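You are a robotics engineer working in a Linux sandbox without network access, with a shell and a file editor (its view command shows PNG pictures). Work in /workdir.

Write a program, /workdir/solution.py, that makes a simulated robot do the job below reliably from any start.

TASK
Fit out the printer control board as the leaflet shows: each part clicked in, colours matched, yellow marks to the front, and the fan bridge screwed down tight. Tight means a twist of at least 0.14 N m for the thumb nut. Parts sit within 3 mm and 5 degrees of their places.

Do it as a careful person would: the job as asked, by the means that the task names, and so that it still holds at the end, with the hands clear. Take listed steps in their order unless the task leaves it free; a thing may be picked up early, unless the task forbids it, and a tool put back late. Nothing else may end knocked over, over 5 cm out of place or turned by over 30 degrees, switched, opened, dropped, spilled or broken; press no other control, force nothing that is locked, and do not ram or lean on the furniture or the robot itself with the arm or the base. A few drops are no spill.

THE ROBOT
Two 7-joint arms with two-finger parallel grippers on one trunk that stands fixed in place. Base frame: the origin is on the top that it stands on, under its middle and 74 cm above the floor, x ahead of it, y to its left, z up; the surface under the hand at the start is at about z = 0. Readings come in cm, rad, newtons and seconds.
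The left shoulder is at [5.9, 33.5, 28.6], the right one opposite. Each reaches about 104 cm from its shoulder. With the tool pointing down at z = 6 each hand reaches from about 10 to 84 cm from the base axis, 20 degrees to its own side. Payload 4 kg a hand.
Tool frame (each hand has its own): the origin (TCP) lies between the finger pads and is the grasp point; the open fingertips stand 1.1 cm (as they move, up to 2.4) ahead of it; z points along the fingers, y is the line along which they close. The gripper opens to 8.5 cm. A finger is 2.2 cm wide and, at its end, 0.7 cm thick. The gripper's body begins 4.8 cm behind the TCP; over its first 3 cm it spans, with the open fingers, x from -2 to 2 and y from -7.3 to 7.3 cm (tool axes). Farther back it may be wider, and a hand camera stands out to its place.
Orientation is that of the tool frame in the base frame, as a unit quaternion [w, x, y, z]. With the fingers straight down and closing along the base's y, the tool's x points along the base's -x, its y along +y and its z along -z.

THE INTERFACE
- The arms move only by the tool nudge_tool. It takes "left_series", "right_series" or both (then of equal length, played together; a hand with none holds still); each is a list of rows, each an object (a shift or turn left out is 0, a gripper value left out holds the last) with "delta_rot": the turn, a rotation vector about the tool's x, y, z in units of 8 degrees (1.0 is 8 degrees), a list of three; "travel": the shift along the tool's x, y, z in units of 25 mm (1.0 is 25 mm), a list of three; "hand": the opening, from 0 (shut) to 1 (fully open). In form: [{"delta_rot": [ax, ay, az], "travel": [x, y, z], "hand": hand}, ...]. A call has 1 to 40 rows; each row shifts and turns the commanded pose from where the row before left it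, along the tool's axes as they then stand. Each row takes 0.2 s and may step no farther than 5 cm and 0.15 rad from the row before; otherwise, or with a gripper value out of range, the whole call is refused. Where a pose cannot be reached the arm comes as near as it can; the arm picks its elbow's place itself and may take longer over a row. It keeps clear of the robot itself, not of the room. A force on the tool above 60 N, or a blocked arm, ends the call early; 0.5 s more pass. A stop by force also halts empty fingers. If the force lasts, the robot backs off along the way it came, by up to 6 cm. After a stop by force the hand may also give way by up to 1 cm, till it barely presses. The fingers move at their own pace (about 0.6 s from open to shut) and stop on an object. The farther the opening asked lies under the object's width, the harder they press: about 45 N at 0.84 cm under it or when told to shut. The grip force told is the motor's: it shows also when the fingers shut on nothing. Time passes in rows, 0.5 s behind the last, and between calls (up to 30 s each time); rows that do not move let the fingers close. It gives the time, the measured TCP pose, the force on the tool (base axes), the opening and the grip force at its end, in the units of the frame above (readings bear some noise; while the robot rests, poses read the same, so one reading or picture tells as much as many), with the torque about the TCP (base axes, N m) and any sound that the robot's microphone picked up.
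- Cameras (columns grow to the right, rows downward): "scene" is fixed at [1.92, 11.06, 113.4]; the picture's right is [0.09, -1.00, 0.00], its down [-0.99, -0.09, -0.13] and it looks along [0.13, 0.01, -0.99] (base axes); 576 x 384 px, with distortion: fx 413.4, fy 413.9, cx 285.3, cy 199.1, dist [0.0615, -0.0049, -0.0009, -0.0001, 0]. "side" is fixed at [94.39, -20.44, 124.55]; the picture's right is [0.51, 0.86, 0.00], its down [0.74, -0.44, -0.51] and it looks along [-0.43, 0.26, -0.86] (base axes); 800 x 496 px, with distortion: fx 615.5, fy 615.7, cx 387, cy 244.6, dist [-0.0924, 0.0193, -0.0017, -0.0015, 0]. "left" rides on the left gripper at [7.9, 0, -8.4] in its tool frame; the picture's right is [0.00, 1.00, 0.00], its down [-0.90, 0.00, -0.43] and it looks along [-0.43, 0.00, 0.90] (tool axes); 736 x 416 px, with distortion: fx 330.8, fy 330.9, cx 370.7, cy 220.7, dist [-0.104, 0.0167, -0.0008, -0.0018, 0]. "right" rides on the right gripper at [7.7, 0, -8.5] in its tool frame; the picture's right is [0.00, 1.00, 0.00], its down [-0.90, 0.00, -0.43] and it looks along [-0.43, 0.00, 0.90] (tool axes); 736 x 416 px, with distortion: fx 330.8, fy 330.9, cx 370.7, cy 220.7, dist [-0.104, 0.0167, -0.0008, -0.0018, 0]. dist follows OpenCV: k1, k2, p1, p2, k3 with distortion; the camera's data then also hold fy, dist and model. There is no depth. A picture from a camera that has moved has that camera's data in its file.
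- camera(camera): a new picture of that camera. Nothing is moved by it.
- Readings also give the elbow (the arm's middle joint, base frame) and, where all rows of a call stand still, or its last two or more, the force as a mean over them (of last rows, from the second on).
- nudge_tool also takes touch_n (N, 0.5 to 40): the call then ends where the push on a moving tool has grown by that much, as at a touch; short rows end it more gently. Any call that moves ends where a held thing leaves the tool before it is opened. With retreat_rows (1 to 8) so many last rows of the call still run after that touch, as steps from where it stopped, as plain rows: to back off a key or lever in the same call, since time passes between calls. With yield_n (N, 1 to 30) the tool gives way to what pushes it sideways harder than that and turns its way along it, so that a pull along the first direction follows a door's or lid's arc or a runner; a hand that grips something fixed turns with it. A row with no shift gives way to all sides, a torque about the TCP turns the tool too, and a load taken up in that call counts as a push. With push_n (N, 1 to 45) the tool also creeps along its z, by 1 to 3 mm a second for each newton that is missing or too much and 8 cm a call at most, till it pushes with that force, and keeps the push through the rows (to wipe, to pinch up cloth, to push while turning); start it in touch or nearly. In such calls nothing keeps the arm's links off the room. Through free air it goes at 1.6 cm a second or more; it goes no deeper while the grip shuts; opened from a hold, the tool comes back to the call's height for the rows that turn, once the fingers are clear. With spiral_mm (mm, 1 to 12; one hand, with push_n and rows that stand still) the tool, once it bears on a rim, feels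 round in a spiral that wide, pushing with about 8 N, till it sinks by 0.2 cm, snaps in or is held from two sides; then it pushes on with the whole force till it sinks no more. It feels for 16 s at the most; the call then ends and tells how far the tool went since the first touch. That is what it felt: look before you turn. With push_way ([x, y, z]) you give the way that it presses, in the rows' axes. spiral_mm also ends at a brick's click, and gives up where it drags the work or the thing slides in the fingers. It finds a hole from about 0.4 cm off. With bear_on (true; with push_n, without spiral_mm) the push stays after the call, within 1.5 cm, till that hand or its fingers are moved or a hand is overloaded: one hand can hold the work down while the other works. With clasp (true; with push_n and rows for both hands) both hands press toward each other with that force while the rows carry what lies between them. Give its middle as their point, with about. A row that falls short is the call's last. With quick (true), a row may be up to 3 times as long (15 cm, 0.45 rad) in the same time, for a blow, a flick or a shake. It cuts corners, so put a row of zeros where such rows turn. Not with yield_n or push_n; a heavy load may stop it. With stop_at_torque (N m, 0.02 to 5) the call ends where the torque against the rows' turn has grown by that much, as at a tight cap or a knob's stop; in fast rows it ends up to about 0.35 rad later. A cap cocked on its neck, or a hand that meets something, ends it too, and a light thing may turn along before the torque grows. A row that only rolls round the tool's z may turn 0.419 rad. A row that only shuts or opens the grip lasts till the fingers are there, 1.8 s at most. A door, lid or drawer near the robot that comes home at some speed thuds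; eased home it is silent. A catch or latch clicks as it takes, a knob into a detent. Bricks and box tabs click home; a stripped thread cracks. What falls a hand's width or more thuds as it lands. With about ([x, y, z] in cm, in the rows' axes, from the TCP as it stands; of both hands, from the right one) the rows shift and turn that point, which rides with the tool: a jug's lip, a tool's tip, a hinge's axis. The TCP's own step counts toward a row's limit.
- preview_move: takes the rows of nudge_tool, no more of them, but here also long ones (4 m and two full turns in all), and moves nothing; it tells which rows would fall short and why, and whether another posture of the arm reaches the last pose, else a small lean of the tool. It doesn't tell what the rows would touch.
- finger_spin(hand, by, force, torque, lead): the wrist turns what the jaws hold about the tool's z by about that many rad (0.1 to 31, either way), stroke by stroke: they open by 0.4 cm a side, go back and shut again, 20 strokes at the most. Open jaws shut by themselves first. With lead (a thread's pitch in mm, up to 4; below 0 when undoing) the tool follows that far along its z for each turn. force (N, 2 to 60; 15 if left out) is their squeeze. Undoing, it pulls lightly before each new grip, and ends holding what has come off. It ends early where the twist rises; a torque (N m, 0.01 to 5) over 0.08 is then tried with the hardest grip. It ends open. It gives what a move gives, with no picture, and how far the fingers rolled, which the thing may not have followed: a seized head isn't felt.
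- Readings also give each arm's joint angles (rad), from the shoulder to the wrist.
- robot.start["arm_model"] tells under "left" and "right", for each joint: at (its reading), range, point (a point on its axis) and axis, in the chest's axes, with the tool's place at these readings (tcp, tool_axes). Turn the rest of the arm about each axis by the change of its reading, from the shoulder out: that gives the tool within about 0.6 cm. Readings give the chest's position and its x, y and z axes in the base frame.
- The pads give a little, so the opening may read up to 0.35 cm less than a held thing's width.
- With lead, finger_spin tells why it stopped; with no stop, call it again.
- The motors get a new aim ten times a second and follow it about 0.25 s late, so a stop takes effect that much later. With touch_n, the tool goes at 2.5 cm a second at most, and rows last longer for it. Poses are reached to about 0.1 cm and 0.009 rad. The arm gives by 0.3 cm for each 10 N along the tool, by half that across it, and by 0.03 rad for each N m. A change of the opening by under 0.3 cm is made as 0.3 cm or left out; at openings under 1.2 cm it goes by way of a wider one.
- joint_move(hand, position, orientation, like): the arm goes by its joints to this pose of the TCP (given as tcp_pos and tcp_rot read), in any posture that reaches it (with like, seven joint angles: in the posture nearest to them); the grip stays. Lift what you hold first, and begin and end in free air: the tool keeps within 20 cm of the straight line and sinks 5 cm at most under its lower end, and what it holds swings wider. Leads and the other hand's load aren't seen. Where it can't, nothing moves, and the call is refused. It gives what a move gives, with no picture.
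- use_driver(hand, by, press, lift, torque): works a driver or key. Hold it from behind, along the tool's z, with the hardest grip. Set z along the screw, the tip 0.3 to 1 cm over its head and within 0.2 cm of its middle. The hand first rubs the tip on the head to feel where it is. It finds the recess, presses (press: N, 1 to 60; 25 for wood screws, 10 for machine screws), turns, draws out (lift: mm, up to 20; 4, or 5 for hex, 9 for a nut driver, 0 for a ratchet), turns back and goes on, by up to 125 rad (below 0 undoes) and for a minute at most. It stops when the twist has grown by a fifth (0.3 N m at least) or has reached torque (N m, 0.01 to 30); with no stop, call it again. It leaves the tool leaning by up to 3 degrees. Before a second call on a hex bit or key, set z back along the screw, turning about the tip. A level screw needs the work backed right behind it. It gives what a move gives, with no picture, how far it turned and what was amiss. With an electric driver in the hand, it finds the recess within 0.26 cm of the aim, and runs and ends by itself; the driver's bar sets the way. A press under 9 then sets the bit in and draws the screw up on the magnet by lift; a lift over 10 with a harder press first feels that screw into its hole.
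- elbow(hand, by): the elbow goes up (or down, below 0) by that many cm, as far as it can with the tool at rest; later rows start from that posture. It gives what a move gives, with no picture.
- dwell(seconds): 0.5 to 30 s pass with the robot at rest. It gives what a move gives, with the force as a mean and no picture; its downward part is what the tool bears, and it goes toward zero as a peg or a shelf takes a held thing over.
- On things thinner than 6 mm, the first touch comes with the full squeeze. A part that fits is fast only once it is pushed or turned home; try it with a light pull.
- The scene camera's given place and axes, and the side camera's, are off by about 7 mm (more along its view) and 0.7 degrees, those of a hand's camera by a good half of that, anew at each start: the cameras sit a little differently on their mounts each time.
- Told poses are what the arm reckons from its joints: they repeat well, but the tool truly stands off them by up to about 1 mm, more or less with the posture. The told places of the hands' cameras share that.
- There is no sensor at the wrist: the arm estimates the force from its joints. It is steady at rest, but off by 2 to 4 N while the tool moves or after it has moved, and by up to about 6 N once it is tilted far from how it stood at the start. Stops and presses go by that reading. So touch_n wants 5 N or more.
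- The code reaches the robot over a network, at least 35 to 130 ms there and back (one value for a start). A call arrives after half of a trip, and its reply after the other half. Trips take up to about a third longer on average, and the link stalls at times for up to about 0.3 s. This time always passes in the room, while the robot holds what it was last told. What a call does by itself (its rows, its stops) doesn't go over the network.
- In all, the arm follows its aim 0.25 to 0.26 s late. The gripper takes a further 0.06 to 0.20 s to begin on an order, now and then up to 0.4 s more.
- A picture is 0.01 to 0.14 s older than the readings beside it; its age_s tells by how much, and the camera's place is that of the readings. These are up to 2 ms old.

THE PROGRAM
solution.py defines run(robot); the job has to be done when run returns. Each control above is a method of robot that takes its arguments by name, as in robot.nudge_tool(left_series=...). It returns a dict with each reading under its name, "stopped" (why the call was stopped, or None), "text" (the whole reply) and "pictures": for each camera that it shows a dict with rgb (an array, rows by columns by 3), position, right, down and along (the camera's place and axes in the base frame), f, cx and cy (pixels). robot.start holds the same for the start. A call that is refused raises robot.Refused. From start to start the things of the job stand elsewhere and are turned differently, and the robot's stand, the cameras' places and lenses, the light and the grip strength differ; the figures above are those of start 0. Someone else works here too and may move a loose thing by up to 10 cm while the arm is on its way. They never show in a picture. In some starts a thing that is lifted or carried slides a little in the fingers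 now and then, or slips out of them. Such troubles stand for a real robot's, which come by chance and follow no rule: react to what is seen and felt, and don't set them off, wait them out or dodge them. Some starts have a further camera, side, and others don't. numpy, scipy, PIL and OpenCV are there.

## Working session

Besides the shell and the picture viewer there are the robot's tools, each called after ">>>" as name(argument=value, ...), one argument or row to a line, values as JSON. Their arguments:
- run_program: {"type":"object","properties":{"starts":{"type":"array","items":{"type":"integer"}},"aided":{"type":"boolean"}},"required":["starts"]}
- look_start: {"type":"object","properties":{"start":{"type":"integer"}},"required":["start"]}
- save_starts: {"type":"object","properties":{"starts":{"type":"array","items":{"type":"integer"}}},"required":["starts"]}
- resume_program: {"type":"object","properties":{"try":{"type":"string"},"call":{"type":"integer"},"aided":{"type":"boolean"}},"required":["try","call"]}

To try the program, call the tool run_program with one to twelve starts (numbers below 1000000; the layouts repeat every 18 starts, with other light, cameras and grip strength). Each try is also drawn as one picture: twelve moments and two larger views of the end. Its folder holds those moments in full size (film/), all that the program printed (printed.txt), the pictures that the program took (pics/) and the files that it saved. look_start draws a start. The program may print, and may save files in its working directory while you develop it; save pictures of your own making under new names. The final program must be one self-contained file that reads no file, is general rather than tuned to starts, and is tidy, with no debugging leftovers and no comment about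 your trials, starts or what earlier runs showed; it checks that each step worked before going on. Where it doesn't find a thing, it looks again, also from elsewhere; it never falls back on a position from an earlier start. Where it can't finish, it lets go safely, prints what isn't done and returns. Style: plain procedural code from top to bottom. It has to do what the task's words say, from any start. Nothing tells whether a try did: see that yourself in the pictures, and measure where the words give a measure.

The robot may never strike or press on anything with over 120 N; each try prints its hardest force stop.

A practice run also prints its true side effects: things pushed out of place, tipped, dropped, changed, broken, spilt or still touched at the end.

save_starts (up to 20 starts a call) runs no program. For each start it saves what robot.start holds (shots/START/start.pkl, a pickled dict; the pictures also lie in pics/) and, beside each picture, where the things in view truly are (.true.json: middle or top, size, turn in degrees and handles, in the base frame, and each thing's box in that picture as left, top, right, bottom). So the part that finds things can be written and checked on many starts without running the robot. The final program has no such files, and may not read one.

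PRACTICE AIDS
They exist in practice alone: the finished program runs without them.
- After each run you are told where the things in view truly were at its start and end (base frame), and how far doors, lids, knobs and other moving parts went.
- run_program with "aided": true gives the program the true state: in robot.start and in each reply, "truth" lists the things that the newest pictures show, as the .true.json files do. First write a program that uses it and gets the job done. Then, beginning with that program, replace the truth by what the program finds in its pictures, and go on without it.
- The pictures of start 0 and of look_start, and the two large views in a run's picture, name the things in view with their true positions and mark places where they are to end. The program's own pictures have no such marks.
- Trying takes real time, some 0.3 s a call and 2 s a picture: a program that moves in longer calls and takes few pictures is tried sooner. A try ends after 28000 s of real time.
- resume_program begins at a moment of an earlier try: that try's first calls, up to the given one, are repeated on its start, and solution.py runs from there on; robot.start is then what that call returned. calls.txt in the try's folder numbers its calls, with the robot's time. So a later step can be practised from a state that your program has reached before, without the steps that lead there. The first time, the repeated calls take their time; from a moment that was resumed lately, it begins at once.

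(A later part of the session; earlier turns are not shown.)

```bash
cd /workdir/dev; cat src/50_look.py src/60_grips.py
```

```text
# ---------------------------------------------------------------- looking

SURVEY = [(38, 16), (13, 16), (16, 52), (46, 50), (36, 36)]
SECOND_SURVEY = [(26, 2), (4, 14), (6, 48), (28, 58), (54, 32), (24, 26)]


def take_view(cell, hand):
    view = make_view(note_readings(cell, cell.robot.camera(camera=hand.name))["pictures"][hand.name], hand.mount)
    usual = np.median(hand.gains, 0) if hand.gains else table_gain(view.image, np.ones(3) / 255, 0.2)
    view.gain, other = table_gain(view.image, usual, 0.09), other_of(cell, hand)
    hand.gains.append(view.gain)
    view.tool = hand.tool = view.told @ inverse(hand.camera)
    view.hand = hand.name
    view.hiders = [(finger_shape(h.gap), h.tool) for h in (hand, other)] + arm_shapes(hand)[:2] + arm_shapes(other)
    view.gap = hand.gap; view.tag = getattr(cell, "tag", None); dump("view", dict(packview(view), truth=getattr(cell, "truth", None)))  #DBG
    return view


def aim_camera(hand, point, distance, rots):
    """Tool poses with the given orientations that put a point on the camera's axis."""
    return pose(rots, point - (rots @ (hand.camera[:3, 3] + distance * hand.camera[:3, 2])))


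def leaning(rolls, leans):
    """Orientations of a tool that points down, turned about the vertical and leaning about its own y."""
    return np.array([turn(roll * Z) @ DOWN @ turn(lean * Y) for roll in rolls for lean in leans])


def survey(cell, spots):
    """Pictures from high above the spots, each hand on its own side."""
    views = []
    cell.tag = "survey"  #DBG
    for hand in cell.hands:
        for x, y in spots:
            targets = aim_camera(hand, np.array([x, hand.side * y, 0.0]), 42, leaning([0, np.pi], [25 * DEG]))
            go_to_best(cell, [(hand, targets, 0)])
            views.append(take_view(cell, hand))
    return views


def map_of(cell, views):
    return table_map(views, known_things(cell)) * cell.table[..., None]


def inspect_board(cell, board):
    """Close pictures of the board from three sides with each hand."""
    views = []
    cell.tag = "board"  #DBG
    for hand in cell.hands:
        for roll, lean in ((0, 0), (90, 15), (-90, -5)):
            rolls = np.arctan2(board[1, 1], board[0, 1]) + roll * DEG + np.array([0, 0.3, -0.3])
            if go_to_best(cell, [(hand, aim_camera(hand, board[:3, 3], 21, leaning(rolls, [lean * DEG])), [0, 1, 1])])[0]:
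                views.append(take_view(cell, hand))
    return views


def find_furniture(cell, views, evidence_map):
    """Add the leaflet, the parts holder, the fan bridge and its rest to what is known."""
    foot, agreement = find_leaflet(views, evidence_map, cell.board)
    cell.furniture.update(leaflet=(LEAFLET, foot @ LEAFLET_LEAN), foot=(LEAFLET_FOOT, foot))
    log("leaflet", agreement, foot[:3, 3])  #DBG
    frames = stamp(layer(evidence_map, "white"), HOLDER, "white", HALF_TURN, 2)
    frame, agreement = best_level_fit(HOLDER, frames + [half_turned(f) for f in frames], views, known_things(cell))
    if agreement > 0.3:
        cell.furniture["holder"] = HOLDER, frame
    log("holder", agreement, frame[:3, 3])  #DBG
    bridge = part_named(cell, "fan bridge")
    fit = locate_bridge(bridge.thing, views, evidence_map, known_things(cell))
    if fit and fit.colours > 1:
        bridge.frame = fit.frame
        near = np.linalg.norm(GRID - fit.frame[:3, 3], axis=2) < 25
        frames = stamp(layer(evidence_map, "pale") * near, REST, "pale", HALF_TURN, 2)
        frames.append(pose(turn(np.arctan2(fit.frame[1, 0], fit.frame[0, 0]) * Z), fit.frame[:3, 3] * [1, 1, 0]))
        frames = [frame @ shift(x) for frame in frames for x in (-1.2, 0, 1.2)]
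        frame, agreement = best_level_fit(REST, frames, views, known_things(cell))
        if agreement > 0.18:
            cell.furniture["rest"] = REST, frame
        log("bridge", fit.colours, fit.edges, fit.frame[:3, 3], "rest", agreement, frame[:3, 3])  #DBG


def part_named(cell, name):
    return next(part for part in cell.parts if part.name == name)


def find_missing(cell, views):
    """Look in the views for every part whose place is not known."""
    evidence_map, bridge = map_of(cell, views), part_named(cell, "fan bridge")
    if bridge.frame is None:
        fit = locate_bridge(bridge.thing, views, evidence_map, known_things(cell))
        bridge.frame = fit.frame if fit and fit.colours > 1 else None
    find_parts([p for p in cell.parts if p.frame is None and p is not bridge], views, evidence_map, known_things(cell))


def note_clutter(cell, views):
    inside = cv2.erode(cell.table.astype(np.uint8), np.ones((9, 9)))
    cell.clutter = find_clutter(views, map_of(cell, views) * inside[..., None], known_things(cell))
    log("clutter", [np.r_[bounds(t)[0][:2], bounds(t)[1]].round().astype(int).tolist() for t, _ in cell.clutter])  #DBG


def study_table(cell):
    """Find the board and all else on the table, and set the cameras right. False if there is no board."""
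    views = []
    for spots in (SURVEY, SECOND_SURVEY):
        views += survey(cell, spots)
        evidence_map = table_map(views, known_things(cell))
        cell.table = table_extent(evidence_map)
        board = find_board(views, evidence_map * cell.table[..., None])
        if board is not None:
            break
    else:
        return False
    cell.furniture["board"] = BOARD, board
    note_clutter(cell, views)
    foot = find_leaflet(views, evidence_map, board)[0]
    cell.clutter += [(LEAFLET, foot @ shift(y=-2) @ LEAFLET_LEAN), (LEAFLET_FOOT, foot)]
    cell.board = calibrate(cell.hands, views + inspect_board(cell, board), board)
    cell.furniture["board"] = BOARD, cell.board
    find_furniture(cell, views, map_of(cell, views))
    find_missing(cell, views)
    if any(part.frame is None for part in cell.parts):
        views += survey(cell, SECOND_SURVEY)
        find_missing(cell, views)
    note_clutter(cell, views)
    return True


def look_at(cell, point, distances):
    """Two close views of a point, taken side by side, and the hand that took them."""
    options, things = [], obstacles(cell)
    for hand in cell.hands:
        balls = hand_balls(hand.gap)
        for distance, charge in zip(distances, (0, 4, 8)):
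            targets = aim_camera(hand, point, distance, leaning(np.arange(8) * np.pi / 4, np.array([0, 15, -15]) * DEG))
            free = np.minimum(*(room_clearance(things, carry(targets @ shift(y=y), balls[:, :3]), balls[:, 3])
                                for y in (-5.5, 5.5))) > 1.5
            if free.any():
                options.append((hand, targets[free] @ shift(y=-5.5), charge + (hand.side * point[1] < -5) * 3))
    hand, target = go_to_best(cell, options)
    if hand is None:
        return None, []
    views = [take_view(cell, hand)]
    for step in (shift(y=11), shift(y=-7, z=-3), shift(x=6, z=-3)):
        if len(views) == 1 and go_near(cell, hand, target @ step):
            views.append(take_view(cell, hand))
    return hand, views


def search_for(cell, part):
    """Look for a part that is not where it was: around that place first, then all over the table."""
    log("   search", part.name, part.last_place)  #DBG
    views = []
    if part.last_place is not None:
        views += look_at(cell, part.last_place, (28, 35, 42))[1]
    for spots in ([], SURVEY, SECOND_SURVEY):
        views += survey(cell, spots)
        if views:
            find_missing(cell, views)
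        if part.frame is not None:
            return


# ---------------------------------------------------------------- planning grips

PAD_HALF = 1.1
BETWEEN_HANDS = 0.25


def profile(thing, axis):
    """The thing seen along an axis: the cells of its outline, where it begins and ends in each, and a cell's area."""
    step = 0.06 + np.linalg.norm(np.subtract(*bounds(thing))) / 250
    plane = turn_onto(Z, axis)[:, :2].T
    ends = corners_of(thing) @ plane.T
    lines = [np.arange(low + step / 3, high, step) for low, high in zip(ends.min(0), ends.max(0))]
    cells = np.stack(np.meshgrid(*lines), -1).reshape(-1, 2) @ plane
    near, far = (side * (cast(thing, cells - 30 * side * axis, np.tile(side * axis, (len(cells), 1)))[0] - 30)
                 for side in (1, -1))
    inside = np.isfinite(near)
    return cells[inside], near[inside], far[inside], step ** 2


def sample_grips(thing, axis, ways):
    """Grips that close along an axis of the thing and come in one of the ways.

    For each: the tool's pose in the thing's frame, the width, the size of the patch of contact, how far it is
    off the pads' middle, and how far the fingertips reach past its beginning."""
    cells, near, far, area = profile(thing, axis)
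    grips = []
    for way in ways:
        across = np.cross(axis, way)
        u, v = cells @ across, cells @ way
        depths = np.arange(v.min() + 0.25, min(v.max() + 0.5, v.min() + 3), 0.06)
        for side in middle_of(thing) @ across + np.arange(-12, 13) * 0.14:
            swept = (np.abs(u - side) < PAD_HALF + 0.18) & (v < depths[:, None] + 0.12)
            low, high = np.where(swept, near, 99).min(1), np.where(swept, far, -99).max(1)
            touch = (np.abs(u - side) < PAD_HALF - 0.08) & (v < depths[:, None] - 0.05) & \
                (near < low[:, None] + 0.07) & (far > high[:, None] - 0.07)
            count = touch.sum(1)
            keep = (count * area > 0.06) & (high - low < FULL_GAP - 1.5)
            width = (high - low)[keep]
            at = side * across + np.outer(depths[keep] - finger_tip(width), way) + np.outer((high + low)[keep] / 2, axis)
            grips.append((pose(np.stack([across, axis, way], 1), at), width, np.sqrt(count[keep] * area),
                          (touch[keep] @ u) / count[keep] - side, depths[keep] - np.where(touch[keep], v, 99).min(1)))
    return [np.concatenate(column) for column in zip(*grips)]


def join_grips(samples):
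    """Samples as one record, each grip with the hand either way round."""
    tools, width, hold, off, bite = (np.concatenate(column) for column in zip(*samples))
    return Record(tools=np.r_[tools, half_turned(tools)], width=np.tile(width, 2), hold=np.tile(hold, 2),
                  off=np.abs(np.tile(off, 2)), bite=np.tile(bite, 2))


def select(grips, which):
    return Record(**{name: column[which] for name, column in vars(grips).items()})


def jaw_axes(thing):
    return yaws(4, np.pi)[:, :, 0] if is_ring(thing) else np.array([X, Y])


def hand_clearance(tools, gaps, things, table=True):
    """The room that the hand has in each pose, with its own opening."""
    clear, gaps = np.zeros(len(tools)), np.round(gaps, 1)
    for gap in np.unique(gaps):
        balls = hand_balls(gap)
        clear[gaps == gap] = room_clearance(things, carry(tools[gaps == gap], balls[:, :3]), balls[:, 3], table, 0.4)
    return clear


def tip_corners(tools, widths):
    """The corners of the fingertips in each pose."""
    signs = np.array(list(itertools.product((-1, 1), (-1, 1), (0, 0.7))))
    x, y = np.tile(signs[:, 0] * PAD_HALF, (len(tools), 1)), signs[:, 1] * (widths[:, None] / 2 + signs[:, 2])
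    return carry(tools, np.stack([x, y, finger_tip(widths)[:, None] + 0 * x], -1))


def seats(cell, part):
    """The poses in which the part counts as fitted."""
    return cell.board @ part.place @ part.turns


def fitting_room(cell, part, tools, widths):
    """For each grip and seat, the room that the hand has when it lets go there; -9 if it leans too far."""
    goals = seats(cell, part)[None] @ tools[:, None]
    upright = goals[..., 2, 2] < -np.cos((5 if "nut" in part.name else 20) * DEG)
    room, things = np.full(upright.shape, -9.0), obstacles(cell, part)
    widths = np.broadcast_to(widths[:, None], upright.shape)[upright]
    room[upright] = np.minimum(*(hand_clearance(goals[upright], widths + more, things) for more in (0, 0.9)))
    return room


def free_top(thing, tools, widths):
    """How much of the thing's upper end each grip leaves for the other hand."""
    low, high = bounds(thing)
    heights, ways = tip_corners(tools, widths)[..., 2], tools[:, 2, 2]
    free = np.where(ways > -0.12, high[2] - heights.max(1) + 2 * np.minimum(ways, 0), 0)
    if is_reversible(thing):
        free = np.maximum(free, np.where(ways < 0.12, heights.min(1) - low[2] - 2 * np.maximum(ways, 0), 0))
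    return free


def best_of_each(groups, values, count):
    """The indices of the highest values, no two from the same group."""
    order = np.argsort(-values)
    return order[np.sort(np.unique(groups[order], axis=0, return_index=True)[1])][:count]


def picking_grips(cell, part):
    """Collision-free grips on a part where it lies, with the opening to come in with and a value each.

    Best are grips in which it can be fitted, then those that leave its top to the other hand."""
    thing, frame = part.thing, part.frame
    down, samples = -frame[2, :3], []
    for axis in np.r_[jaw_axes(thing), [Z]]:
        if abs(axis @ down) < 0.75:
            steep = unit(down - (axis @ down) * axis)
            square = [way for way in np.r_[[Z, np.cross(Z, axis)], [-Z, -np.cross(Z, axis)]] if way @ steep > 0.5]
            leans = np.array([0, 13, -13, 27, -27, 42, -42]) * DEG
            samples.append(sample_grips(thing, axis, [way for way in square if abs(way @ axis) < 0.01] +
                                        list(turn(np.outer(leans, axis)) @ steep)))
    grips = join_grips(samples)
    centre = centre_of(part)
    things = [(t, f) for t, f in obstacles(cell, part) if distance_to(t, carry(inverse(f), centre[None]))[0] < 22]
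    close = [(t, f) for t, f in things if distance_to(t, carry(inverse(f), centre[None]))[0] < 4]
    tips = room_clearance(close, tip_corners(frame @ grips.tools, grips.width), np.zeros(8))
    lean = np.arccos(np.clip(-(frame @ grips.tools)[:, 2, 2], -1, 1))
    free = free_top(thing, grips.tools, grips.width) - BETWEEN_HANDS
    upright = np.abs(grips.tools[:, 2, 2]) if is_reversible(thing) else -grips.tools[:, 2, 2]
    grips.value = 2.5 * np.minimum(grips.hold, 0.55) + 0.7 * np.minimum(grips.hold, 1.1) - 0.9 * lean ** 2 - \
        0.1 * grips.off + 1.5 * np.minimum(tips, 0.12) + 3 * np.minimum(grips.bite - 0.35, 0)
    grips.direct = 5 - 4 * np.sqrt(1 - np.minimum(upright, 1)) - 0.6 * grips.off
    grips.direct *= upright > np.cos((5 if "nut" in part.name else 20) * DEG)
    grips.passing = (free > 0.4) * (1 + 1.6 * np.minimum(free, 0.85) - 0.6 * np.maximum(lean - 0.5, 0))
    grips = select(grips, (tips > 0.05) & (lean < 62 * DEG))
    if not is_ring(thing):
        fits = grips.direct > 0
        corners = tip_corners(part.place @ grips.tools[fits], grips.width[fits])
        grips.direct[fits] *= room_clearance([(BOARD, pose())], corners, np.zeros(8), False) > 0.14
    bins = np.c_[grips.tools[:, :3, 1:3].reshape(-1, 6) * 20, grips.tools[:, :3, 3] / 0.28].round()
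    grips = select(grips, np.unique(np.concatenate([best_of_each(bins, grips.value + bonus, count) for bonus, count in (
        (0, 300), (grips.direct, 100), (grips.passing, 300))])))
    tools = frame @ grips.tools
    rooms = [np.minimum.reduce([hand_clearance(tools @ shift(z=-back), grips.width + more, things, False) for back in (0, 1.2, 2.5)])
             for more in (1.1, 0.5)]
    grips.opening = grips.width + np.where(rooms[0] > 0.12, 1.1, 0.5)
    room = np.minimum(np.where(rooms[0] > 0.12, rooms[0], rooms[1]), hand_clearance(tools, grips.width, things, False))
    fits = grips.direct > 0
    grips.direct[fits] *= fitting_room(cell, part, grips.tools[fits], grips.width[fits]).max(1, initial=-9) > 0.1
    grips.value += np.maximum(grips.direct, grips.passing) + 0.8 * np.minimum(room, 0.4) - 0.4 * (rooms[0] <= 0.12)
    return select(grips, (room > 0.04) & (hand_clearance(tools, grips.opening, []) > 0.04))


def plan_pick(cell, part, favourite):
    """The best ways to pick a part up, as (hand, posture before the grip, tool in the part's frame, width, opening)."""
    grips = picking_grips(cell, part)
    for tool in part.failed_grips:
        grips.value -= 2.0 * (angle_between(grips.tools[:, :3, :3], tool[:3, :3]) < 0.3)
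    grips = select(grips, best_of_each((grips.tools[:, :3, 1:3].reshape(-1, 6) * 20).round(), grips.value, 30))
    tools, choices = part.frame @ grips.tools, []
    for hand in cell.hands if len(tools) else []:
        runs = np.stack([tools @ shift(z=-3), tools], 1)
        index, joints = reaches(hand, runs, obstacles(cell, part), HAND_BALLS, 0.3)
        values = grips.value[index] - 0.06 * effort(hand, joints) - 0.3 * (hand is not favourite)
        values += 0.04 * min(hand.side * part.frame[1, 3] + 10, 0)
        choices += [(values[k], hand, joints[k], grips.tools[index[k]], grips.width[index[k]], grips.opening[index[k]])
                    for k in best_of_each(index, values, 4)]
    choices.sort(key=lambda choice: -choice[0])
    if choices: k = [t is choices[0][3] or np.allclose(t, choices[0][3]) for t in grips.tools].index(True); log("   pick plan", choices[0][1].name, "value", choices[0][0], "hold", grips.hold[k], "bite", grips.bite[k], "direct", grips.direct[k], "pass", grips.passing[k], "w", grips.width[k], grips.opening[k], "lean", np.arccos(min(1, -tools[k][2, 2])) / DEG, "jaw", grips.tools[k][:3, 1], "way", grips.tools[k][:3, 2], len(choices))  #DBG
    return [choice[1:] for choice in choices]


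def plan_hand_over(cell, giver):
    """The best ways for the other hand to take a part by its top.

    Each is the part's pose, the taker's tool in the part's frame, the width, and the two postures."""
    part, taker = giver.held, other_of(cell, giver)
    thing, given = part.thing, inverse(part.in_hand)
    ways = [-Z, Z] if is_reversible(thing) else [-Z]
    axes = [unit(given[:3, 1] * [1, 1, 0] + 1e-6 * X)] if is_ring(thing) else jaw_axes(thing)
    grips = join_grips([sample_grips(thing, axis, ways) for axis in axes])
    grips = select(grips, (grips.off < 0.15) & (grips.hold > 0.3))
    holding = hand_balls(giver.gap)
    apart = np.full(len(grips.width), 9.0)
    for gap in np.unique(grips.width.round(1)):
        which = grips.width.round(1) == gap
        for balls in (hand_balls(gap), hand_balls(gap + 1.2)):
            apart[which] = np.minimum(apart[which], room_clearance(
                [(finger_shape(giver.gap), given)], carry(grips.tools[which], balls[:, :3]), balls[:, 3], False))
    grips = select(grips, apart > BETWEEN_HANDS - 0.03)
    grips = select(grips, fitting_room(cell, part, grips.tools, grips.width).max(1, initial=-9) > 0.12)
    camera_side = (grips.tools[:, :3, 0] @ given[:3, 2] < -0.5)
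    grips.value = 3 * np.minimum(grips.hold, 0.9) + 3 * np.minimum(grips.bite, 0.35) - grips.off + 0.6 * camera_side
    grips = select(grips, best_of_each(grips.tools[:, :3, 1:3].reshape(-1, 6).round(1), grips.value, 3))
    things, choices = obstacles(cell), []
    for tool, width, value in zip(grips.tools, grips.width, grips.value):
        balls = hand_balls(width + 1.2)
        if ball_clearance(carry(tool, balls[:, :3])[None], balls[:, 3], carry(given, HAND_BALLS[:, :3])[None], HAND_BALLS[:, 3])[0] < 0.5:
            continue
        between = unit(given[:3, 2] + tool[:3, 2] - 0.05 * given[:3, 0])
        upright, hinge = turn_onto(between, -Z), unit(np.cross(between, tool[:3, 2]))
        rots = (yaws(12)[:, None] @ upright @ turn(np.outer([0, 0.3, -0.3], hinge))).reshape(-1, 3, 3)
        rots = rots[taker.side * (rots @ (given[:3, 2] - tool[:3, 2]))[:, 1] > 0.2]
        spots = open_spots(cell, 12.0, 7)
        frames = pose(rots, spots[:, None]).reshape(-1, 4, 4)
        first, giving = reaches(giver, np.stack([frames @ given, frames @ given @ shift(z=-4)], 1), things, holding, 2)
        if not len(first):
            continue
        usable = np.unique(first)
        second, taking = reaches(taker, frames[usable, None] @ tool @ np.array([shift(y=5, z=-5), pose()]), things, balls, 2)
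        pairs = np.argwhere(first[:, None] == usable[second])
        costs = effort(giver, giving)[pairs[:, 0]] + effort(taker, taking)[pairs[:, 1]]
        costs += 1.5 * (first[pairs[:, 0]] // len(rots)) / len(spots)
        for k in np.argsort(costs)[:25]:
            a, b = pairs[k]
            clear = ball_clearance(*arm_balls(giver, giving[a], HAND_BALLS[:2]), *arm_balls(taker, taking[b], HAND_BALLS[:2]))
            if clear[0] > 4:
                choices.append((0.15 * costs[k] - value, frames[first[a]], tool, width, giving[a], taking[b]))
    choices.sort(key=lambda choice: choice[0])
    log("   hand-over plan", len(grips.value), grips.hold, grips.width, grips.value, len(choices), *([choices[0][1][:3, 3], "tip z", carry(choices[0][2], finger_tip(choices[0][3]) * Z), "jaw", choices[0][2][:3, 1]] if choices else []))  #DBG
    return [choice[1:] for choice in choices[:4]]


def open_spots(cell, height, count):
    """Places over the table between the arms, well apart, the ones with most room around them first."""
    spots = GRID[::6, ::6][cv2.erode(cell.table.astype(np.uint8), np.ones((41, 41)), borderValue=0)[::6, ::6] > 0]
    spots = spots[(spots[:, 0] > 20) & (spots[:, 0] < 55) & (np.abs(spots[:, 1]) < 42)]
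    room = np.minimum.reduce([distance_to(t, carry(inverse(f), spots)) for t, f in obstacles(cell)])
    tall = np.minimum.reduce([distance_to(t, carry(inverse(f), spots + 18 * Z)) for t, f in obstacles(cell)])
    values = np.minimum(room, 6) + 0.6 * np.minimum(tall, 17) - 0.03 * np.abs(spots[:, 1])
    chosen = []
    for spot in spots[np.argsort(-values)]:
        if len(chosen) < count and all(np.linalg.norm(spot - other) > 11 for other in chosen):
            chosen.append(spot)
    return np.array(chosen) * [1, 1, 0] + height * Z
```

```bash
cd /workdir/dev; cat src/70_handle.py src/80_fit.py src/90_run.py t_full.py
```

```text
# ---------------------------------------------------------------- handling parts

def squared_up(thing, frame):
    """A ring's pose with its x level; other poses as they are."""
    if not is_ring(thing):
        return frame
    axis = frame[:3, 2]
    level = unit(np.cross(Z if abs(axis[2]) < 0.999 else Y, axis))
    rot = np.stack([level, np.cross(axis, level), axis], 1)
    return pose(rot, carry(frame, middle_of(thing)) - rot @ middle_of(thing))


def look_for(cell, part):
    """Find a part anew from close by, or forget its place if it is not there. Gives the hand that looked."""
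    centre = centre_of(part)
    hand, views = look_at(cell, centre, (19, 25, 33))
    known, fit = known_things(cell, part), None
    if views and part.name == "fan bridge":
        fit = locate_bridge(part.thing, views, table_map(views, known), known)
    elif views:
        fit = locate_part(part.thing, views, centre, 0.7, known, part.frame)
    if fit: log("   looked", hand.name, len(views), carry(fit.frame, middle_of(part.thing)), "tilt", np.arccos(fit.frame[2, 2].clip(-1, 1)) / DEG, "colours", fit.colours, "edges", fit.edges); dump("fit", dict(what="looked", name=part.name, frame=fit.frame, n=len(views)))  #DBG
    if fit and fit.colours > 0.8 and fit.edges > 0.2:
        part.frame = squared_up(part.thing, fit.frame)
    else:
        part.ruled_out.append(centre)
        forget(part, centre)
    return hand


def closeups_of(thing, frame, views, known, more):
    radius = np.linalg.norm(np.subtract(*bounds(thing))) / 2 + more
    return [evidence(view, carry(frame, middle_of(thing)), radius, known) for view in views]


def refit(thing, frame, views, closeups, known, spread, axes):
    """A fit close to a known pose."""
    return judge(thing, *fit_edges(thing, frame, views, (6, 4, 2, 2), edge_step(thing), spread, axes, known), closeups)


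def moved_like(thing, frame, fit):
    """The shift that takes a thing's middle from a pose to that of a fit."""
    return pose(at=carry(fit.frame, middle_of(thing)) - carry(frame, middle_of(thing)))


def grip(cell, hand, width):
    """Shut the fingers; whether they stop on something of about that width."""
    set_gap(cell, hand, 0)
    log("   grip", hand.name, hand.gap, "for", width)  #DBG
    return max(width - 0.4, 0.15) < hand.gap < width + 0.3


def let_go(cell, hand, more):
    hand.held = None
    set_gap(cell, hand, hand.gap + more)


def close_in(cell, hand, target):
    """Bring the open fingers round a part from just behind; whether they get there without meeting anything."""
    slide(cell, hand, target @ shift(z=-2.4), target @ shift(z=-1.6), step=1.2)
    if slide(cell, hand, target, step=0.3, touch_n=9)["stopped"]:
        log("   touched", (inverse(target) @ hand.tool)[:3, 3], hand.force)  #DBG
        slide(cell, hand, hand.tool @ shift(z=-0.1))
        return is_near(hand.tool, target, 0.3, 0.05)
    settle(cell, hand, target)
    return True


def pick_up(cell, part):
    """Look at a part, grip it and lift it."""
    looker = look_for(cell, part)
    if part.frame is None:
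        return
    for hand, posture, tool, width, opening in plan_pick(cell, part, looker):
        target = part.frame @ tool
        set_gap(cell, hand, opening)
        if go(cell, hand, posture, target @ shift(z=-3), onward=[target]):
            break
    else:
        log("   NO PICK")  #DBG
        return
    views, known = [take_view(cell, hand)], known_things(cell, part)
    fit = refit(part.thing, part.frame, views, closeups_of(part.thing, part.frame, views, known, 0.8), known,
                [0.3, 0.3, 0.005, 0.003, 0.003, 0.05], np.eye(3))
    log("   before grip", (fit.frame - part.frame)[:3, 3], fit.colours, fit.edges); dump("fit", dict(what="before", name=part.name, frame=fit.frame, n=1))  #DBG
    target = moved_like(part.thing, part.frame, fit) @ target
    part.failed_grips.append(tool)
    if fit.colours < 0.7:
        return
    if close_in(cell, hand, target) and grip(cell, hand, width):
        hand.held, part.in_hand = part, inverse(hand.tool) @ target @ inverse(tool)
        part.in_hand[1, 3], part.misses = inverse(tool)[1, 3], 0
        slide(cell, hand, shift(z=1.2) @ hand.tool, shift(z=4) @ hand.tool, step=0.7)
        see_in_hand(cell, hand)
    else:
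        set_gap(cell, hand, max(opening, hand.gap + 0.5))
        slide(cell, hand, target @ shift(z=-3))


def locate_held(thing, tool, in_hand, views, known, turns, slack):
    """The best fit of a held thing, which may have slid between the pads or be turned in one of the given ways.

    The slack is how far the views' cameras may be off from the hand that holds it."""
    middle = middle_of(thing)
    closeups = closeups_of(thing, tool @ in_hand, views, known, 1.5)
    for closeup in closeups:
        closeup.gain = np.maximum(closeup.gain, 0.6 * closeup.gain[:, [BLACK]])
    usual = surface_of(thing)[2].sum(1).mean() * sum(c.weight * c.share for c in closeups) + 1e-6

    def charge(frames):
        apart = np.linalg.norm(carry(frames, middle[None])[:, 0] - carry(in_hand, middle), axis=1)
        return 0.4 * apart ** 2 + 2 * angle_between(frames[:, :3, :3], in_hand[:3, :3]) ** 2

    slid = climb(lambda frames: region_score(thing, tool @ frames, closeups)[0] / usual - charge(frames),
                 np.tile(in_hand, (4, 1, 1)), middle, [0.3, 0, 0.3, 0, 0.2, 0], 1)[0][:1]
    guesses = [(in_hand, 0.02, 0.01, 0.3), (slid[0], 0.1, 0.05, -charge(slid)[0])]
    guesses += [(in_hand @ pose(rot), 0.02, 0.01, 0.0) for rot in turns]
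    fits = []
    for guess, depth, pitch, bonus in guesses:
        spread = np.array([0.15, 0.02, depth, 0.005, pitch, 0.005]) + slack * np.repeat([1, 0.04], 3)
        fits.append(refit(thing, tool @ guess, views, closeups, known, spread, tool[:3, :3]))
        fits[-1].value += bonus
    fit = max(fits, key=lambda f: f.value)
    change = inverse(tool) @ fit.frame @ inverse(in_hand)  #DBG
    log("   offered" if slack else "   in hand", carry(inverse(tool) @ fit.frame, middle) - carry(in_hand, middle), turn_vector(change[:3, :3]) / DEG, "colours", fit.colours, "edges", fit.edges, np.array([f.value for f in fits]))  #DBG
    return fit


def see_in_hand(cell, hand):
    """Take a view and find in it how the held part sits between the fingers."""
    part, view = hand.held, take_view(cell, hand)
    fit = locate_held(part.thing, hand.tool, part.in_hand, [view], known_things(cell), [], 0.0)
    dump("fit", dict(what="held", name=part.name, frame=fit.frame, prior=part.in_hand, n=1))  #DBG
    if fit.colours > 0.3 and fit.edges > 0.3:
        part.in_hand = inverse(hand.tool) @ fit.frame


def hand_over(cell, giver):
    """Pass a part to the other hand, which takes it by its top. False if there is no way to do so."""
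    part, taker = giver.held, other_of(cell, giver)
    for frame, tool, width, giving, taking in plan_hand_over(cell, giver):
        if go(cell, giver, giving, frame @ inverse(part.in_hand)):
            set_gap(cell, taker, width + 2.5)
            if go(cell, taker, taking, frame @ tool @ shift(y=5, z=-5), onward=[frame @ tool], may_shoo=False):
                break
    else:
        return False
    views, frame = [take_view(cell, taker)], giver.tool @ part.in_hand
    slide(cell, taker, frame @ tool @ shift(z=-2.8))
    views.append(take_view(cell, taker))
    fit = locate_held(part.thing, giver.tool, part.in_hand, views, known_things(cell),
                      yaws(4)[1:] if len(part.turns) == 1 else [], 0.25)
    dump("fit", dict(what="offered", name=part.name, frame=fit.frame, prior=part.in_hand, n=2))  #DBG
    if not is_like(part.thing, fit.frame, frame, 0.45, 0.12):
        part.in_hand, part.misses = inverse(giver.tool) @ fit.frame, part.misses + 1
        slide(cell, taker, taker.tool @ shift(z=-4))
        return True
    target = moved_like(part.thing, frame, fit) @ frame @ tool
    set_gap(cell, taker, width + 1.2)
    if close_in(cell, taker, target) and grip(cell, taker, width):
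        let_go(cell, giver, max(np.ptp(corners_of(part.thing) @ part.in_hand[1, :3]) - giver.gap, 0) + 1.2)
        taker.held, part.in_hand = part, inverse(taker.tool) @ target @ inverse(tool)
        part.in_hand[1, 3] = inverse(tool)[1, 3]
        slide(cell, giver, giver.tool @ shift(z=-5), step=1.0)
        see_in_hand(cell, taker)
    else:
        part.misses += 1
        set_gap(cell, taker, max(width, taker.gap) + 1.2)
        slide(cell, taker, target @ shift(z=-6))
    return True


def set_down(cell, hand):
    """Put the held part on a free spot of the table, as nearly upright as the grip allows."""
    part, things = hand.held, obstacles(cell)
    tool, balls, options = inverse(part.in_hand), hand_balls(hand.gap + 0.9), []
    spots = open_spots(cell, 0.0, 5)
    for way in resting_ways(part.thing):
        rots = yaws(8) @ turn_onto(way, -Z)
        if tool[:3, 2] @ way > np.cos(58 * DEG):
            frames = pose(rots, spots[:, None] + (corners_of(part.thing) @ way).max() * Z).reshape(-1, 4, 4)
            sunk = max(0.0, 0.1 - hand_clearance(frames[:1] @ tool, np.array([hand.gap]), [])[0])
            targets = shift(z=sunk) @ frames @ tool
            free = room_clearance(things, carry(targets, balls[:, :3]), balls[:, 3], False) > 1
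            upright = abs(way[2]) if is_reversible(part.thing) else -way[2]
            options.append((hand, shift(z=3) @ targets[free], 4 * (1 - upright) + 30 * sunk))
    if go_to_best(cell, [option for option in options if len(option[1])])[0]:
        slide(cell, hand, shift(z=-3.1) @ hand.tool, step=0.3, touch_n=7)
    else:
        slide(cell, hand, shift(z=-hand.tool[2, 3]) @ hand.tool, step=0.4, touch_n=7)
    part.frame, part.failed_grips = hand.tool @ part.in_hand, []
    log("   set down", centre_of(part))  #DBG
    let_go(cell, hand, 1.2)
    slide(cell, hand, hand.tool @ shift(z=-4), step=1.0)


# ---------------------------------------------------------------- fitting parts

THREAD = 0.6  # how far a nut is screwed down from where it meets the thread
PITCH = 1.0  # mm
TIGHT = 0.2  # N m, with a margin over the 0.14 that is asked


def upright(tool):
    """The nearest orientation in which a tool points straight down."""
    return turn_onto(tool[:3, 2], -Z) @ tool[:3, :3]


def on_studs(part):
    return any(word in part.name for word in ("spacer", "bridge", "nut"))


def entry_height(part):
    """How far above its seat a part is when it first meets its socket or stud."""
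    return STUD_TOP - part.place[2, 3] if on_studs(part) else -bounds(part.thing)[0][2]


def seat_room(cell, hand):
    return fitting_room(cell, hand.held, inverse(hand.held.in_hand)[None], np.array([hand.gap]))[0]


def carry_to_seat(cell, hand, height):
    """Bring the held part above its place. Gives the seat's pose on the board, or None."""
    tool, room = inverse(hand.held.in_hand), seat_room(cell, hand)
    goals = seats(cell, hand.held)[room > 0]
    runs = np.stack([shift(z=height) @ goals @ tool, goals @ tool], 1)
    index, joints = reaches(hand, runs, obstacles(cell), HAND_BALLS, 0.5)
    log("   seat room", room.max(), len(index))  #DBG
    for k in np.argsort(effort(hand, joints) - 4 * room[room > 0][index])[:5]:
        if go(cell, hand, joints[k], runs[index[k], 0], onward=[runs[index[k], 1]]):
            return inverse(cell.board) @ goals[index[k]]
    return None


def see_board(cell, hand):
    """The board's pose as a new view from the hand has it, which takes out the arm's own small error there."""
    view = take_view(cell, hand)
    known = [(p.thing, p.frame) for p in cell.parts if p.fitted]
    known += [(hand.held.thing, view.tool @ hand.held.in_hand)] if hand.held else []
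    frame, matches = fit_edges(BOARD, cell.board, [view], (5, 3, 2), 0.3, (0.3, 0.3, 0.01, 1e-4, 1e-4, 0.01), known=known)
    log("   board seen", (inverse(cell.board) @ frame)[:3, 3], turn_vector((inverse(cell.board) @ frame)[:3, :3]) / DEG, edge_agreement(matches, frame))  #DBG
    return frame if edge_agreement(matches, frame) > 0.3 else cell.board


def push_down(cell, hand, force, **options):
    """Push straight down with a force for a second or so. Gives how far the tool has sunk."""
    before = hand.tool[2, 3]
    play(cell, hand, [{}] * 5, push_n=force, push_way=(-hand.tool[2, :3]).tolist(), **options)
    log("      push", force, options, "sank", before - hand.tool[2, 3], hand.force)  #DBG
    return before - hand.tool[2, 3]


def push_home(cell, hand):
    """Push ever harder as long as the held part gives way. Whether it has clicked in."""
    clicks = cell.clicks
    for force in (7, 13, 19, 26):
        if (push_down(cell, hand, force) < 0.035 and force > 7) or cell.clicks > clicks:
            break
    return cell.clicks > clicks


def press_home(cell, hand, part, seat):
    """Press on a part that stands in its socket with the shut fingertips. Whether it has clicked in."""
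    clicks, top = cell.clicks, bounds(part.thing)[1][2]
    target = pose(upright(hand.tool), carry(seat, (top + finger_tip(0)) * Z))
    slide(cell, hand, shift(z=entry_height(part) + 1.0) @ target)
    set_gap(cell, hand, 0)
    slide(cell, hand, shift(z=-0.2) @ target, step=0.3, touch_n=8)
    for force in (20, 30, 40):
        if cell.clicks == clicks:
            push_down(cell, hand, force)
    log("   pressed", (hand.tool - target)[:3, 3], hand.force, cell.clicks - clicks)  #DBG
    slide(cell, hand, shift(z=4) @ target)
    return cell.clicks > clicks


def click_in(cell, hand, part, seat):
    """Push a held part into its socket, feeling round for it if it bears on the rim."""
    clicks, goal = cell.clicks, seat @ inverse(part.in_hand)
    if not push_home(cell, hand) and hand.tool[2, 3] - goal[2, 3] > entry_height(part) - 0.3:
        push_down(cell, hand, 13, spiral_mm=2.5)
        if cell.clicks == clicks:
            push_home(cell, hand)
    moved = (hand.tool - goal)[:3, 3]
    log("   sunk to", inverse(cell.board)[:3, :3] @ moved, "of", entry_height(part), "clicks", cell.clicks - clicks)  #DBG
    is_steady = "driver" in part.name or "processor" in part.name
    if cell.clicks > clicks or (is_steady and moved[2] < 0.25):
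        let_go(cell, hand, 0.9)
        slide(cell, hand, shift(z=3) @ hand.tool, step=1.0)
        part.fitted = cell.clicks > clicks or press_home(cell, hand, part, shift(*moved[:2]) @ seat)


def slip_on(cell, hand, part, seat):
    """Let a held spacer or the bridge down over the studs, feeling round for them if it bears on their tops."""
    goal = seat @ inverse(part.in_hand)
    slide(cell, hand, shift(z=-0.5) @ goal, step=0.4, touch_n=6)
    log("      touch at", (hand.tool - goal)[:3, 3])  #DBG
    if hand.tool[2, 3] - goal[2, 3] > 0.35:
        push_down(cell, hand, 10, spiral_mm=4)
    log("   sunk to", inverse(cell.board)[:3, :3] @ (hand.tool - goal)[:3, 3], "of", entry_height(part))  #DBG
    if hand.tool[2, 3] - goal[2, 3] < 0.6:
        let_go(cell, hand, 0.9)
        slide(cell, hand, shift(z=entry_height(part) + 1) @ hand.tool, step=1.0)
        part.fitted = is_in_place(cell, hand, part, seat)


def is_in_place(cell, hand, part, seat):
    """Whether a new view from the hand shows the part at its seat."""
    views, known = [take_view(cell, hand)], known_things(cell, part)
    fit = refit(part.thing, seat, views, closeups_of(part.thing, seat, views, known, 0.8), known,
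                [0.3, 0.3, 0.02, 0.01, 0.01, 0.02], np.eye(3))
    log("   in place", (fit.frame - seat)[:3, 3], "colours", fit.colours, "edges", fit.edges); dump("fit", dict(what="placed", name=part.name, frame=fit.frame, n=1))  #DBG
    return fit.colours > 0.8 and is_like(part.thing, fit.frame, seat, 0.4, 0.1)


def screw_down(cell, hand, part, seat):
    """Set a held nut on its stud, take it anew from straight above and turn it till it is tight."""
    goal = seat @ inverse(part.in_hand)
    slide(cell, hand, shift(z=0.2) @ goal, step=0.2, touch_n=6)
    push_down(cell, hand, 8, spiral_mm=3)
    log("   sunk to", inverse(cell.board)[:3, :3] @ (hand.tool - goal)[:3, 3], "of", entry_height(part))  #DBG
    if abs(hand.tool[2, 3] - goal[2, 3] - THREAD) > 0.2:
        return
    centred = pose(upright(hand.tool), carry(hand.tool @ part.in_hand, (0.45 + finger_tip(hand.gap)) * Z))
    let_go(cell, hand, 0.9)
    slide(cell, hand, centred, step=0.5)
    if grip(cell, hand, 2 * bounds(part.thing)[1][0]):
        play(cell, hand, [{"delta_rot": [0, 0, 1]}] * 7, push_n=5)
        part.fitted = any(spin_tight(cell, hand, 4 * np.pi) for _ in range(4)) and spin_tight(cell, hand, 1.0)
    set_gap(cell, hand, 3.2)
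    slide(cell, hand, shift(z=3) @ hand.tool, step=1.0)
    part.fitted = part.fitted and is_in_place(cell, hand, part, seat)


def spin_tight(cell, hand, angle):
    """Turn a nut by up to an angle; whether its twist rises to that of a tight one."""
    reply = note_readings(cell, cell.robot.finger_spin(hand=hand.name, by=angle, force=20, torque=TIGHT, lead=PITCH))
    return "torque asked" in str(reply["stopped"])


def put_in(cell, hand):
    """Set the held part into its place and make it fast. If it doesn't go in, lift it off and look at it again."""
    part, entry = hand.held, entry_height(hand.held)
    part.misses += 2
    place = carry_to_seat(cell, hand, entry + 1.2)
    if place is None:
        part.misses += 2
        return
    seat = see_board(cell, hand) @ place
    above = shift(z=entry + 0.3) @ seat @ inverse(part.in_hand)
    if not slide(cell, hand, shift(z=0.5) @ above, above, step=0.3, touch_n=8)["stopped"]:
        settle(cell, hand, above)
    (screw_down if "nut" in part.name else slip_on if on_studs(part) else click_in)(cell, hand, part, seat)
    if hand.held is None:
        part.frame = cell.board @ place
    else:
        slide(cell, hand, shift(z=1.2) @ above, step=0.5)
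        go_to_best(cell, [(hand, pose(hand.tool[:3, :3], open_spots(cell, 8.0, 4)), 0)])
        see_in_hand(cell, hand)


def fit_part(cell, part):
    """Take the next step that a part needs, whatever has become of it, till it is fitted."""
    log("====", part.name); cell.tag = part.name  #DBG
    searches = 0
    for _ in range(20):
        hand = next((h for h in cell.hands if h.held is part), None)
        try:
            if hand is None and part.frame is None:
                searches += 1
                if searches > 4:
                    break
                search_for(cell, part)
            elif hand is None:
                pick_up(cell, part)
            elif part.misses > 3:
                set_down(cell, hand)
            elif seat_room(cell, hand).max() > 0:
                put_in(cell, hand)
            elif not hand_over(cell, hand):
                set_down(cell, hand)
        except (Slipped, cell.robot.Refused) as trouble:
            log("   SLIPPED", repr(trouble))  #DBG
            continue
        if part.fitted:
            break
    return part.fitted


# ---------------------------------------------------------------- the job

def stand_clear(cell):
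    """Put down whatever is still held and lift both hands well away from the work."""
    for hand in cell.hands:
        try:
            if hand.held is not None:
                set_down(cell, hand)
        except Slipped:
            pass
        spots = np.array([hand.tool[:3, 3] * [1, 1, 0] + [0, hand.side * y, 30] for y in (0, 10, 20)])
        go_to_best(cell, [(hand, pose(upright(hand.tool), spots), 0)])


def run(robot):
    cell = make_cell(robot)
    if study_table(cell):
        for part in cell.parts:
            if not fit_part(cell, part):
                break
    stand_clear(cell)
    undone = [part.name for part in cell.parts if not part.fitted]
    print("Not fitted: " + ", ".join(undone) if undone else "All parts are fitted and both nuts are tight.")
def run(robot):
    cell=make_cell(robot); study_table(cell); save_cell(cell,'studied')
    for part in cell.parts:
        try: ok=fit_part(cell,part)
        except Exception:
            import traceback; log('CRASH',traceback.format_exc()); ok=False
        if not ok:
            log('GAVE UP',part.name)
            for h in cell.hands:
                if h.held is not None: set_down(cell,h)
            if on_studs(part) and 'nut' not in part.name: break
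        save_cell(cell,'after_%d'%cell.parts.index(part))
    stand_clear(cell)
    log('END',[p.name for p in cell.parts if not p.fitted]); print('undone',[p.name for p in cell.parts if not p.fitted])
```

```bash
cd /workdir/dev; cat lg.sh summ.py endtruth.py t_util.py lib.py | head -220; ls /workdir /workdir/runs 2>/dev/null | head -80
```

```text
#!/bin/bash
# lg.sh run_dir [from-pattern] [n]
sed -n "/${2:-saved studied}/,\$p" /workdir/runs/$1/log.txt | grep -v "push clock\|saved\|seat room" | sed "s/; the commanded pose[^'\"]*//; s/stopped in row [0-9]* ([a-z]* hand): //; s/the \(left\|right\) tool went since the first touch/went/; s/  */ /g; s/|[ 0-9]*\]/]/" | cut -c1-${W:-170} | head -${3:-80}
import sys,re,glob
for d in sorted(glob.glob('/workdir/runs/%s_start*'%sys.argv[1])):
    L=open(d+'/log.txt').read().splitlines()
    out=[];cur=None
    for l in L:
        m=re.match(r'\[ *(\d+)\|',l)
        if '====' in l:
            cur=dict(n=''.join(w[:3] for w in l.split('==== ')[1].split()[:2]),t=int(m.group(1)),ev=''); out.append(cur)
        elif cur:
            if m: cur['e']=int(m.group(1))
            for k,c in (('looked','l'),('NO PICK','N'),('  grip ','g'),('offered','o'),('sunk to','i'),('pressed','P'),('set down','D'),('SLIPPED','!'),('search ','S'),('GAVE UP','X'),('CRASH','C'),('touched','t'),('above 60','F'),('no route','r')):
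                if k in l: cur['ev']+=c
    print(d.split('start')[-1],'study',out[0]['t'] if out else None,' '.join('%s:%s'%(c['n'],c['ev']) for c in out if c['ev'] not in ('lgogi','lgi','lgig')), L[-1])
import sys,glob,pickle
for d in sorted(glob.glob('/workdir/runs/%s_start*'%sys.argv[1])):
    f=open(d+'/dump.pkl','rb'); T={}
    while True:
        try: n,t,o=pickle.load(f)
        except EOFError: break
        if n=='view' and o.get('truth'):
            for x in o['truth']:
                if 'nut' not in x['name'] and 'spacer' not in x['name']: T[x['name']]=x
    print(d.split('start')[-1],' '.join('%s %.1f/%d'%(k[:7],x['centre'][2],x['tilt']) for k,x in T.items() if 2.2<x['centre'][2]<7))
def patch(cell):
    for p,q in zip(cell.parts,make_parts()):
        for k,v in vars(q).items():
            if k in ('thing','turns') or not hasattr(p,k): setattr(p,k,v)
    if not hasattr(cell,'clicks'): cell.clicks=0
def nut_truth(cell,hand):
    take_view(cell,hand)
    return [(t['centre'],t['yaw'],t['tilt']) for t in cell.truth if 'nut' in t['name'] and t['centre'][2]>4]
import sys,pickle,time,json,glob,os
sys.path.insert(0,'/workdir/dev')
from build import source
open('/tmp/_src.py','w').write(source())
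exec(compile(source(),'/tmp/_src.py','exec'))
from mont import mont
np.set_printoptions(precision=3,suppress=True,linewidth=170)
def Rq(q): return Rotation.from_quat([q[1],q[2],q[3],q[0]]).as_matrix()
def bgr(im): return np.ascontiguousarray((im if im.dtype==np.uint8 else (np.clip(im,0,1)*255).astype(np.uint8))[:,:,::-1])
def overlay(view,thing,frame,size=None,out=400,step=0.06,color=(255,0,255),gamma=.8):
    cam=camera_pose(view); eye=cam[:3,3]
    s,pl,_=edge_points(thing,carry(inverse(frame),eye),step)
    P=carry(frame,thing.middle[s]+thing.half[s]*pl)
    vis=paint_along(thing,frame,eye,unit(P-eye),view.hiders)[0]>np.linalg.norm(P-eye,axis=1)-.03
    px,d=project(view,P); ok=in_picture(view,px,d,-20); px,vis=(px[ok],vis[ok]) if ok.any() else (px,vis)
    c=(px.min(0)+px.max(0))/2; w=size or (px.max(0)-px.min(0)).max()*1.35+10
    k=out/w; M=np.array([[-k,0,out/2+k*c[0]],[0,-k,out/2+k*c[1]]])
    im=cv2.warpAffine(bgr((view.image/255.)**gamma),M,(out,out),flags=cv2.INTER_CUBIC)
    for u in px[vis]@M[:,:2].T+M[:,2]:
        if 0<=u[0]<out-1 and 0<=u[1]<out-1: im[int(round(u[1])),int(round(u[0]))]=color
    return im
def load_dump(path):
    out=[]
    with open(path if path.endswith('.pkl') else path+'/dump.pkl','rb') as f:
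        while True:
            try: out.append(pickle.load(f))
            except EOFError: break
    return out
def unpack(d,mounts=None):
    v=Record(**d)
    if not hasattr(v,'gain'):
        v.gain=table_gain(v.image,table_gain(v.image,np.ones(3)/255,.2),.09)
    v.hiders=[(Record(**t),f) for t,f in v.hiders]
    if mounts is not None: v.mount=mounts[v.hand]
    return v
def rundir(s,n='008'): return '/workdir/runs/%s_start%d'%(n,s)
def crop(v,p,size,out=260):
    px,d=project(v,np.array([p],float)); c=px[0]; k=out/(330.8/d[0]*size); M=np.array([[-k,0,out/2+k*c[0]],[0,-k,out/2+k*c[1]]])
    return cv2.warpAffine(bgr(v.image),M,(out,out),flags=cv2.INTER_CUBIC)
def log(*a): print(' '.join(np.array2string(x, precision=3, suppress_small=True, max_line_width=200) if isinstance(x, np.ndarray) else ('%.2f' % x if isinstance(x, (float, np.floating)) else str(x)) for x in a))
def dump(*a): pass
def load_views(s,n='008',mounts=None):
    hands=[Record(name=h,mount=np.zeros(6) if mounts is None else mounts[k].copy()) for k,h in enumerate(('left','right'))]
    V=[unpack(d,{h.name:h.mount for h in hands}) for nm,c,d in load_dump(rundir(s,n)) if nm=='view']
    if not hasattr(V[0],'tool'):
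        for h in hands:
            d=np.array([inverse(v.read)@v.told for v in V if v.hand==h.name]); h.camera=pose(Rotation.from_matrix(d[:,:3,:3]).mean().as_matrix(),np.median(d[:,:3,3],0))
            for v in V:
                if v.hand==h.name: v.tool=v.told@inverse(h.camera); v.hiders=[(finger_shape(v.gap),v.tool)]
    return hands,V
def yaw_of(F): return np.arctan2(F[1,0],F[0,0])/DEG
def kind_shape(n):
    w=n.split()
    if 'driver' in n: return driver_shape(w[0])
    if 'relay' in n: return relay_shape()
    if 'processor' in n: return processor_shape()
    if 'fuse' in n: return fuse_shape(w[0])
    if 'terminal' in n: return terminal_shape(w[0],2.03 if w[0]=='green' else 1.51)
    if 'spacer' in n: return spacer_shape()
    if 'nut' in n: return nut_shape()
    if 'fan' in n: return bridge_shape()
def tilt_of(F): return np.arccos(np.clip(F[2,2],-1,1))/DEG

def ortho(v,F,x,y,z,res=.04):
    g=np.stack(np.meshgrid(np.arange(*x,res),np.arange(y[1],y[0],-res),[z]),-1)[:,:,0]
    return bgr(sample(v.image,project(v,carry(F,g))[0]).astype(np.uint8))

def load_run(s,n,name='studied'):
    cell=load_cell(None,rundir(s,n)+'/%s.pkl'%name)
    V=[unpack(d,{h.name:h.mount for h in cell.hands}) for nm,c,d in load_dump(rundir(s,n)) if nm=='view']
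    return cell,V
def show_map(M,on): return np.stack([np.clip(128+60*layer(M,'pale'),0,255),np.clip(80+60*layer(M,'vague'),0,255),on*90],-1).astype(np.uint8)[::-1,::-1].transpose(1,0,2).copy()
def get_fits(n,s):
    F=[Record(**o) for o in pickle.load(open('/tmp/fits/%s_%d.pkl'%(n,s),'rb'))]
    parts={p.name:p for p in make_parts()}
    for f in F: f.views=[unpack(v) for v in f.views]; f.thing=parts[f.name].thing
    return F
def near_t(F,t): return min(F,key=lambda f:abs(f.t-t))
/workdir:
dev
pics
runs
shots
solution.py
start0
viz

/workdir/runs:
002_start0
003_start0
005_start0
005_start18
006_start0
008_start36
008_start37
008_start38
008_start39
008_start40
008_start41
008_start42
008_start43
008_start44
008_start45
008_start46
008_start47
009_start41
010_start48
010_start49
010_start50
010_start51
010_start52
010_start53
010_start54
011_start54
012_start54
012_start55
012_start68
012_start72
012_start74
013_start54
014_start90
014_start91
014_start92
014_start93
014_start94
014_start95
014_start96
014_start97
014_start98
```

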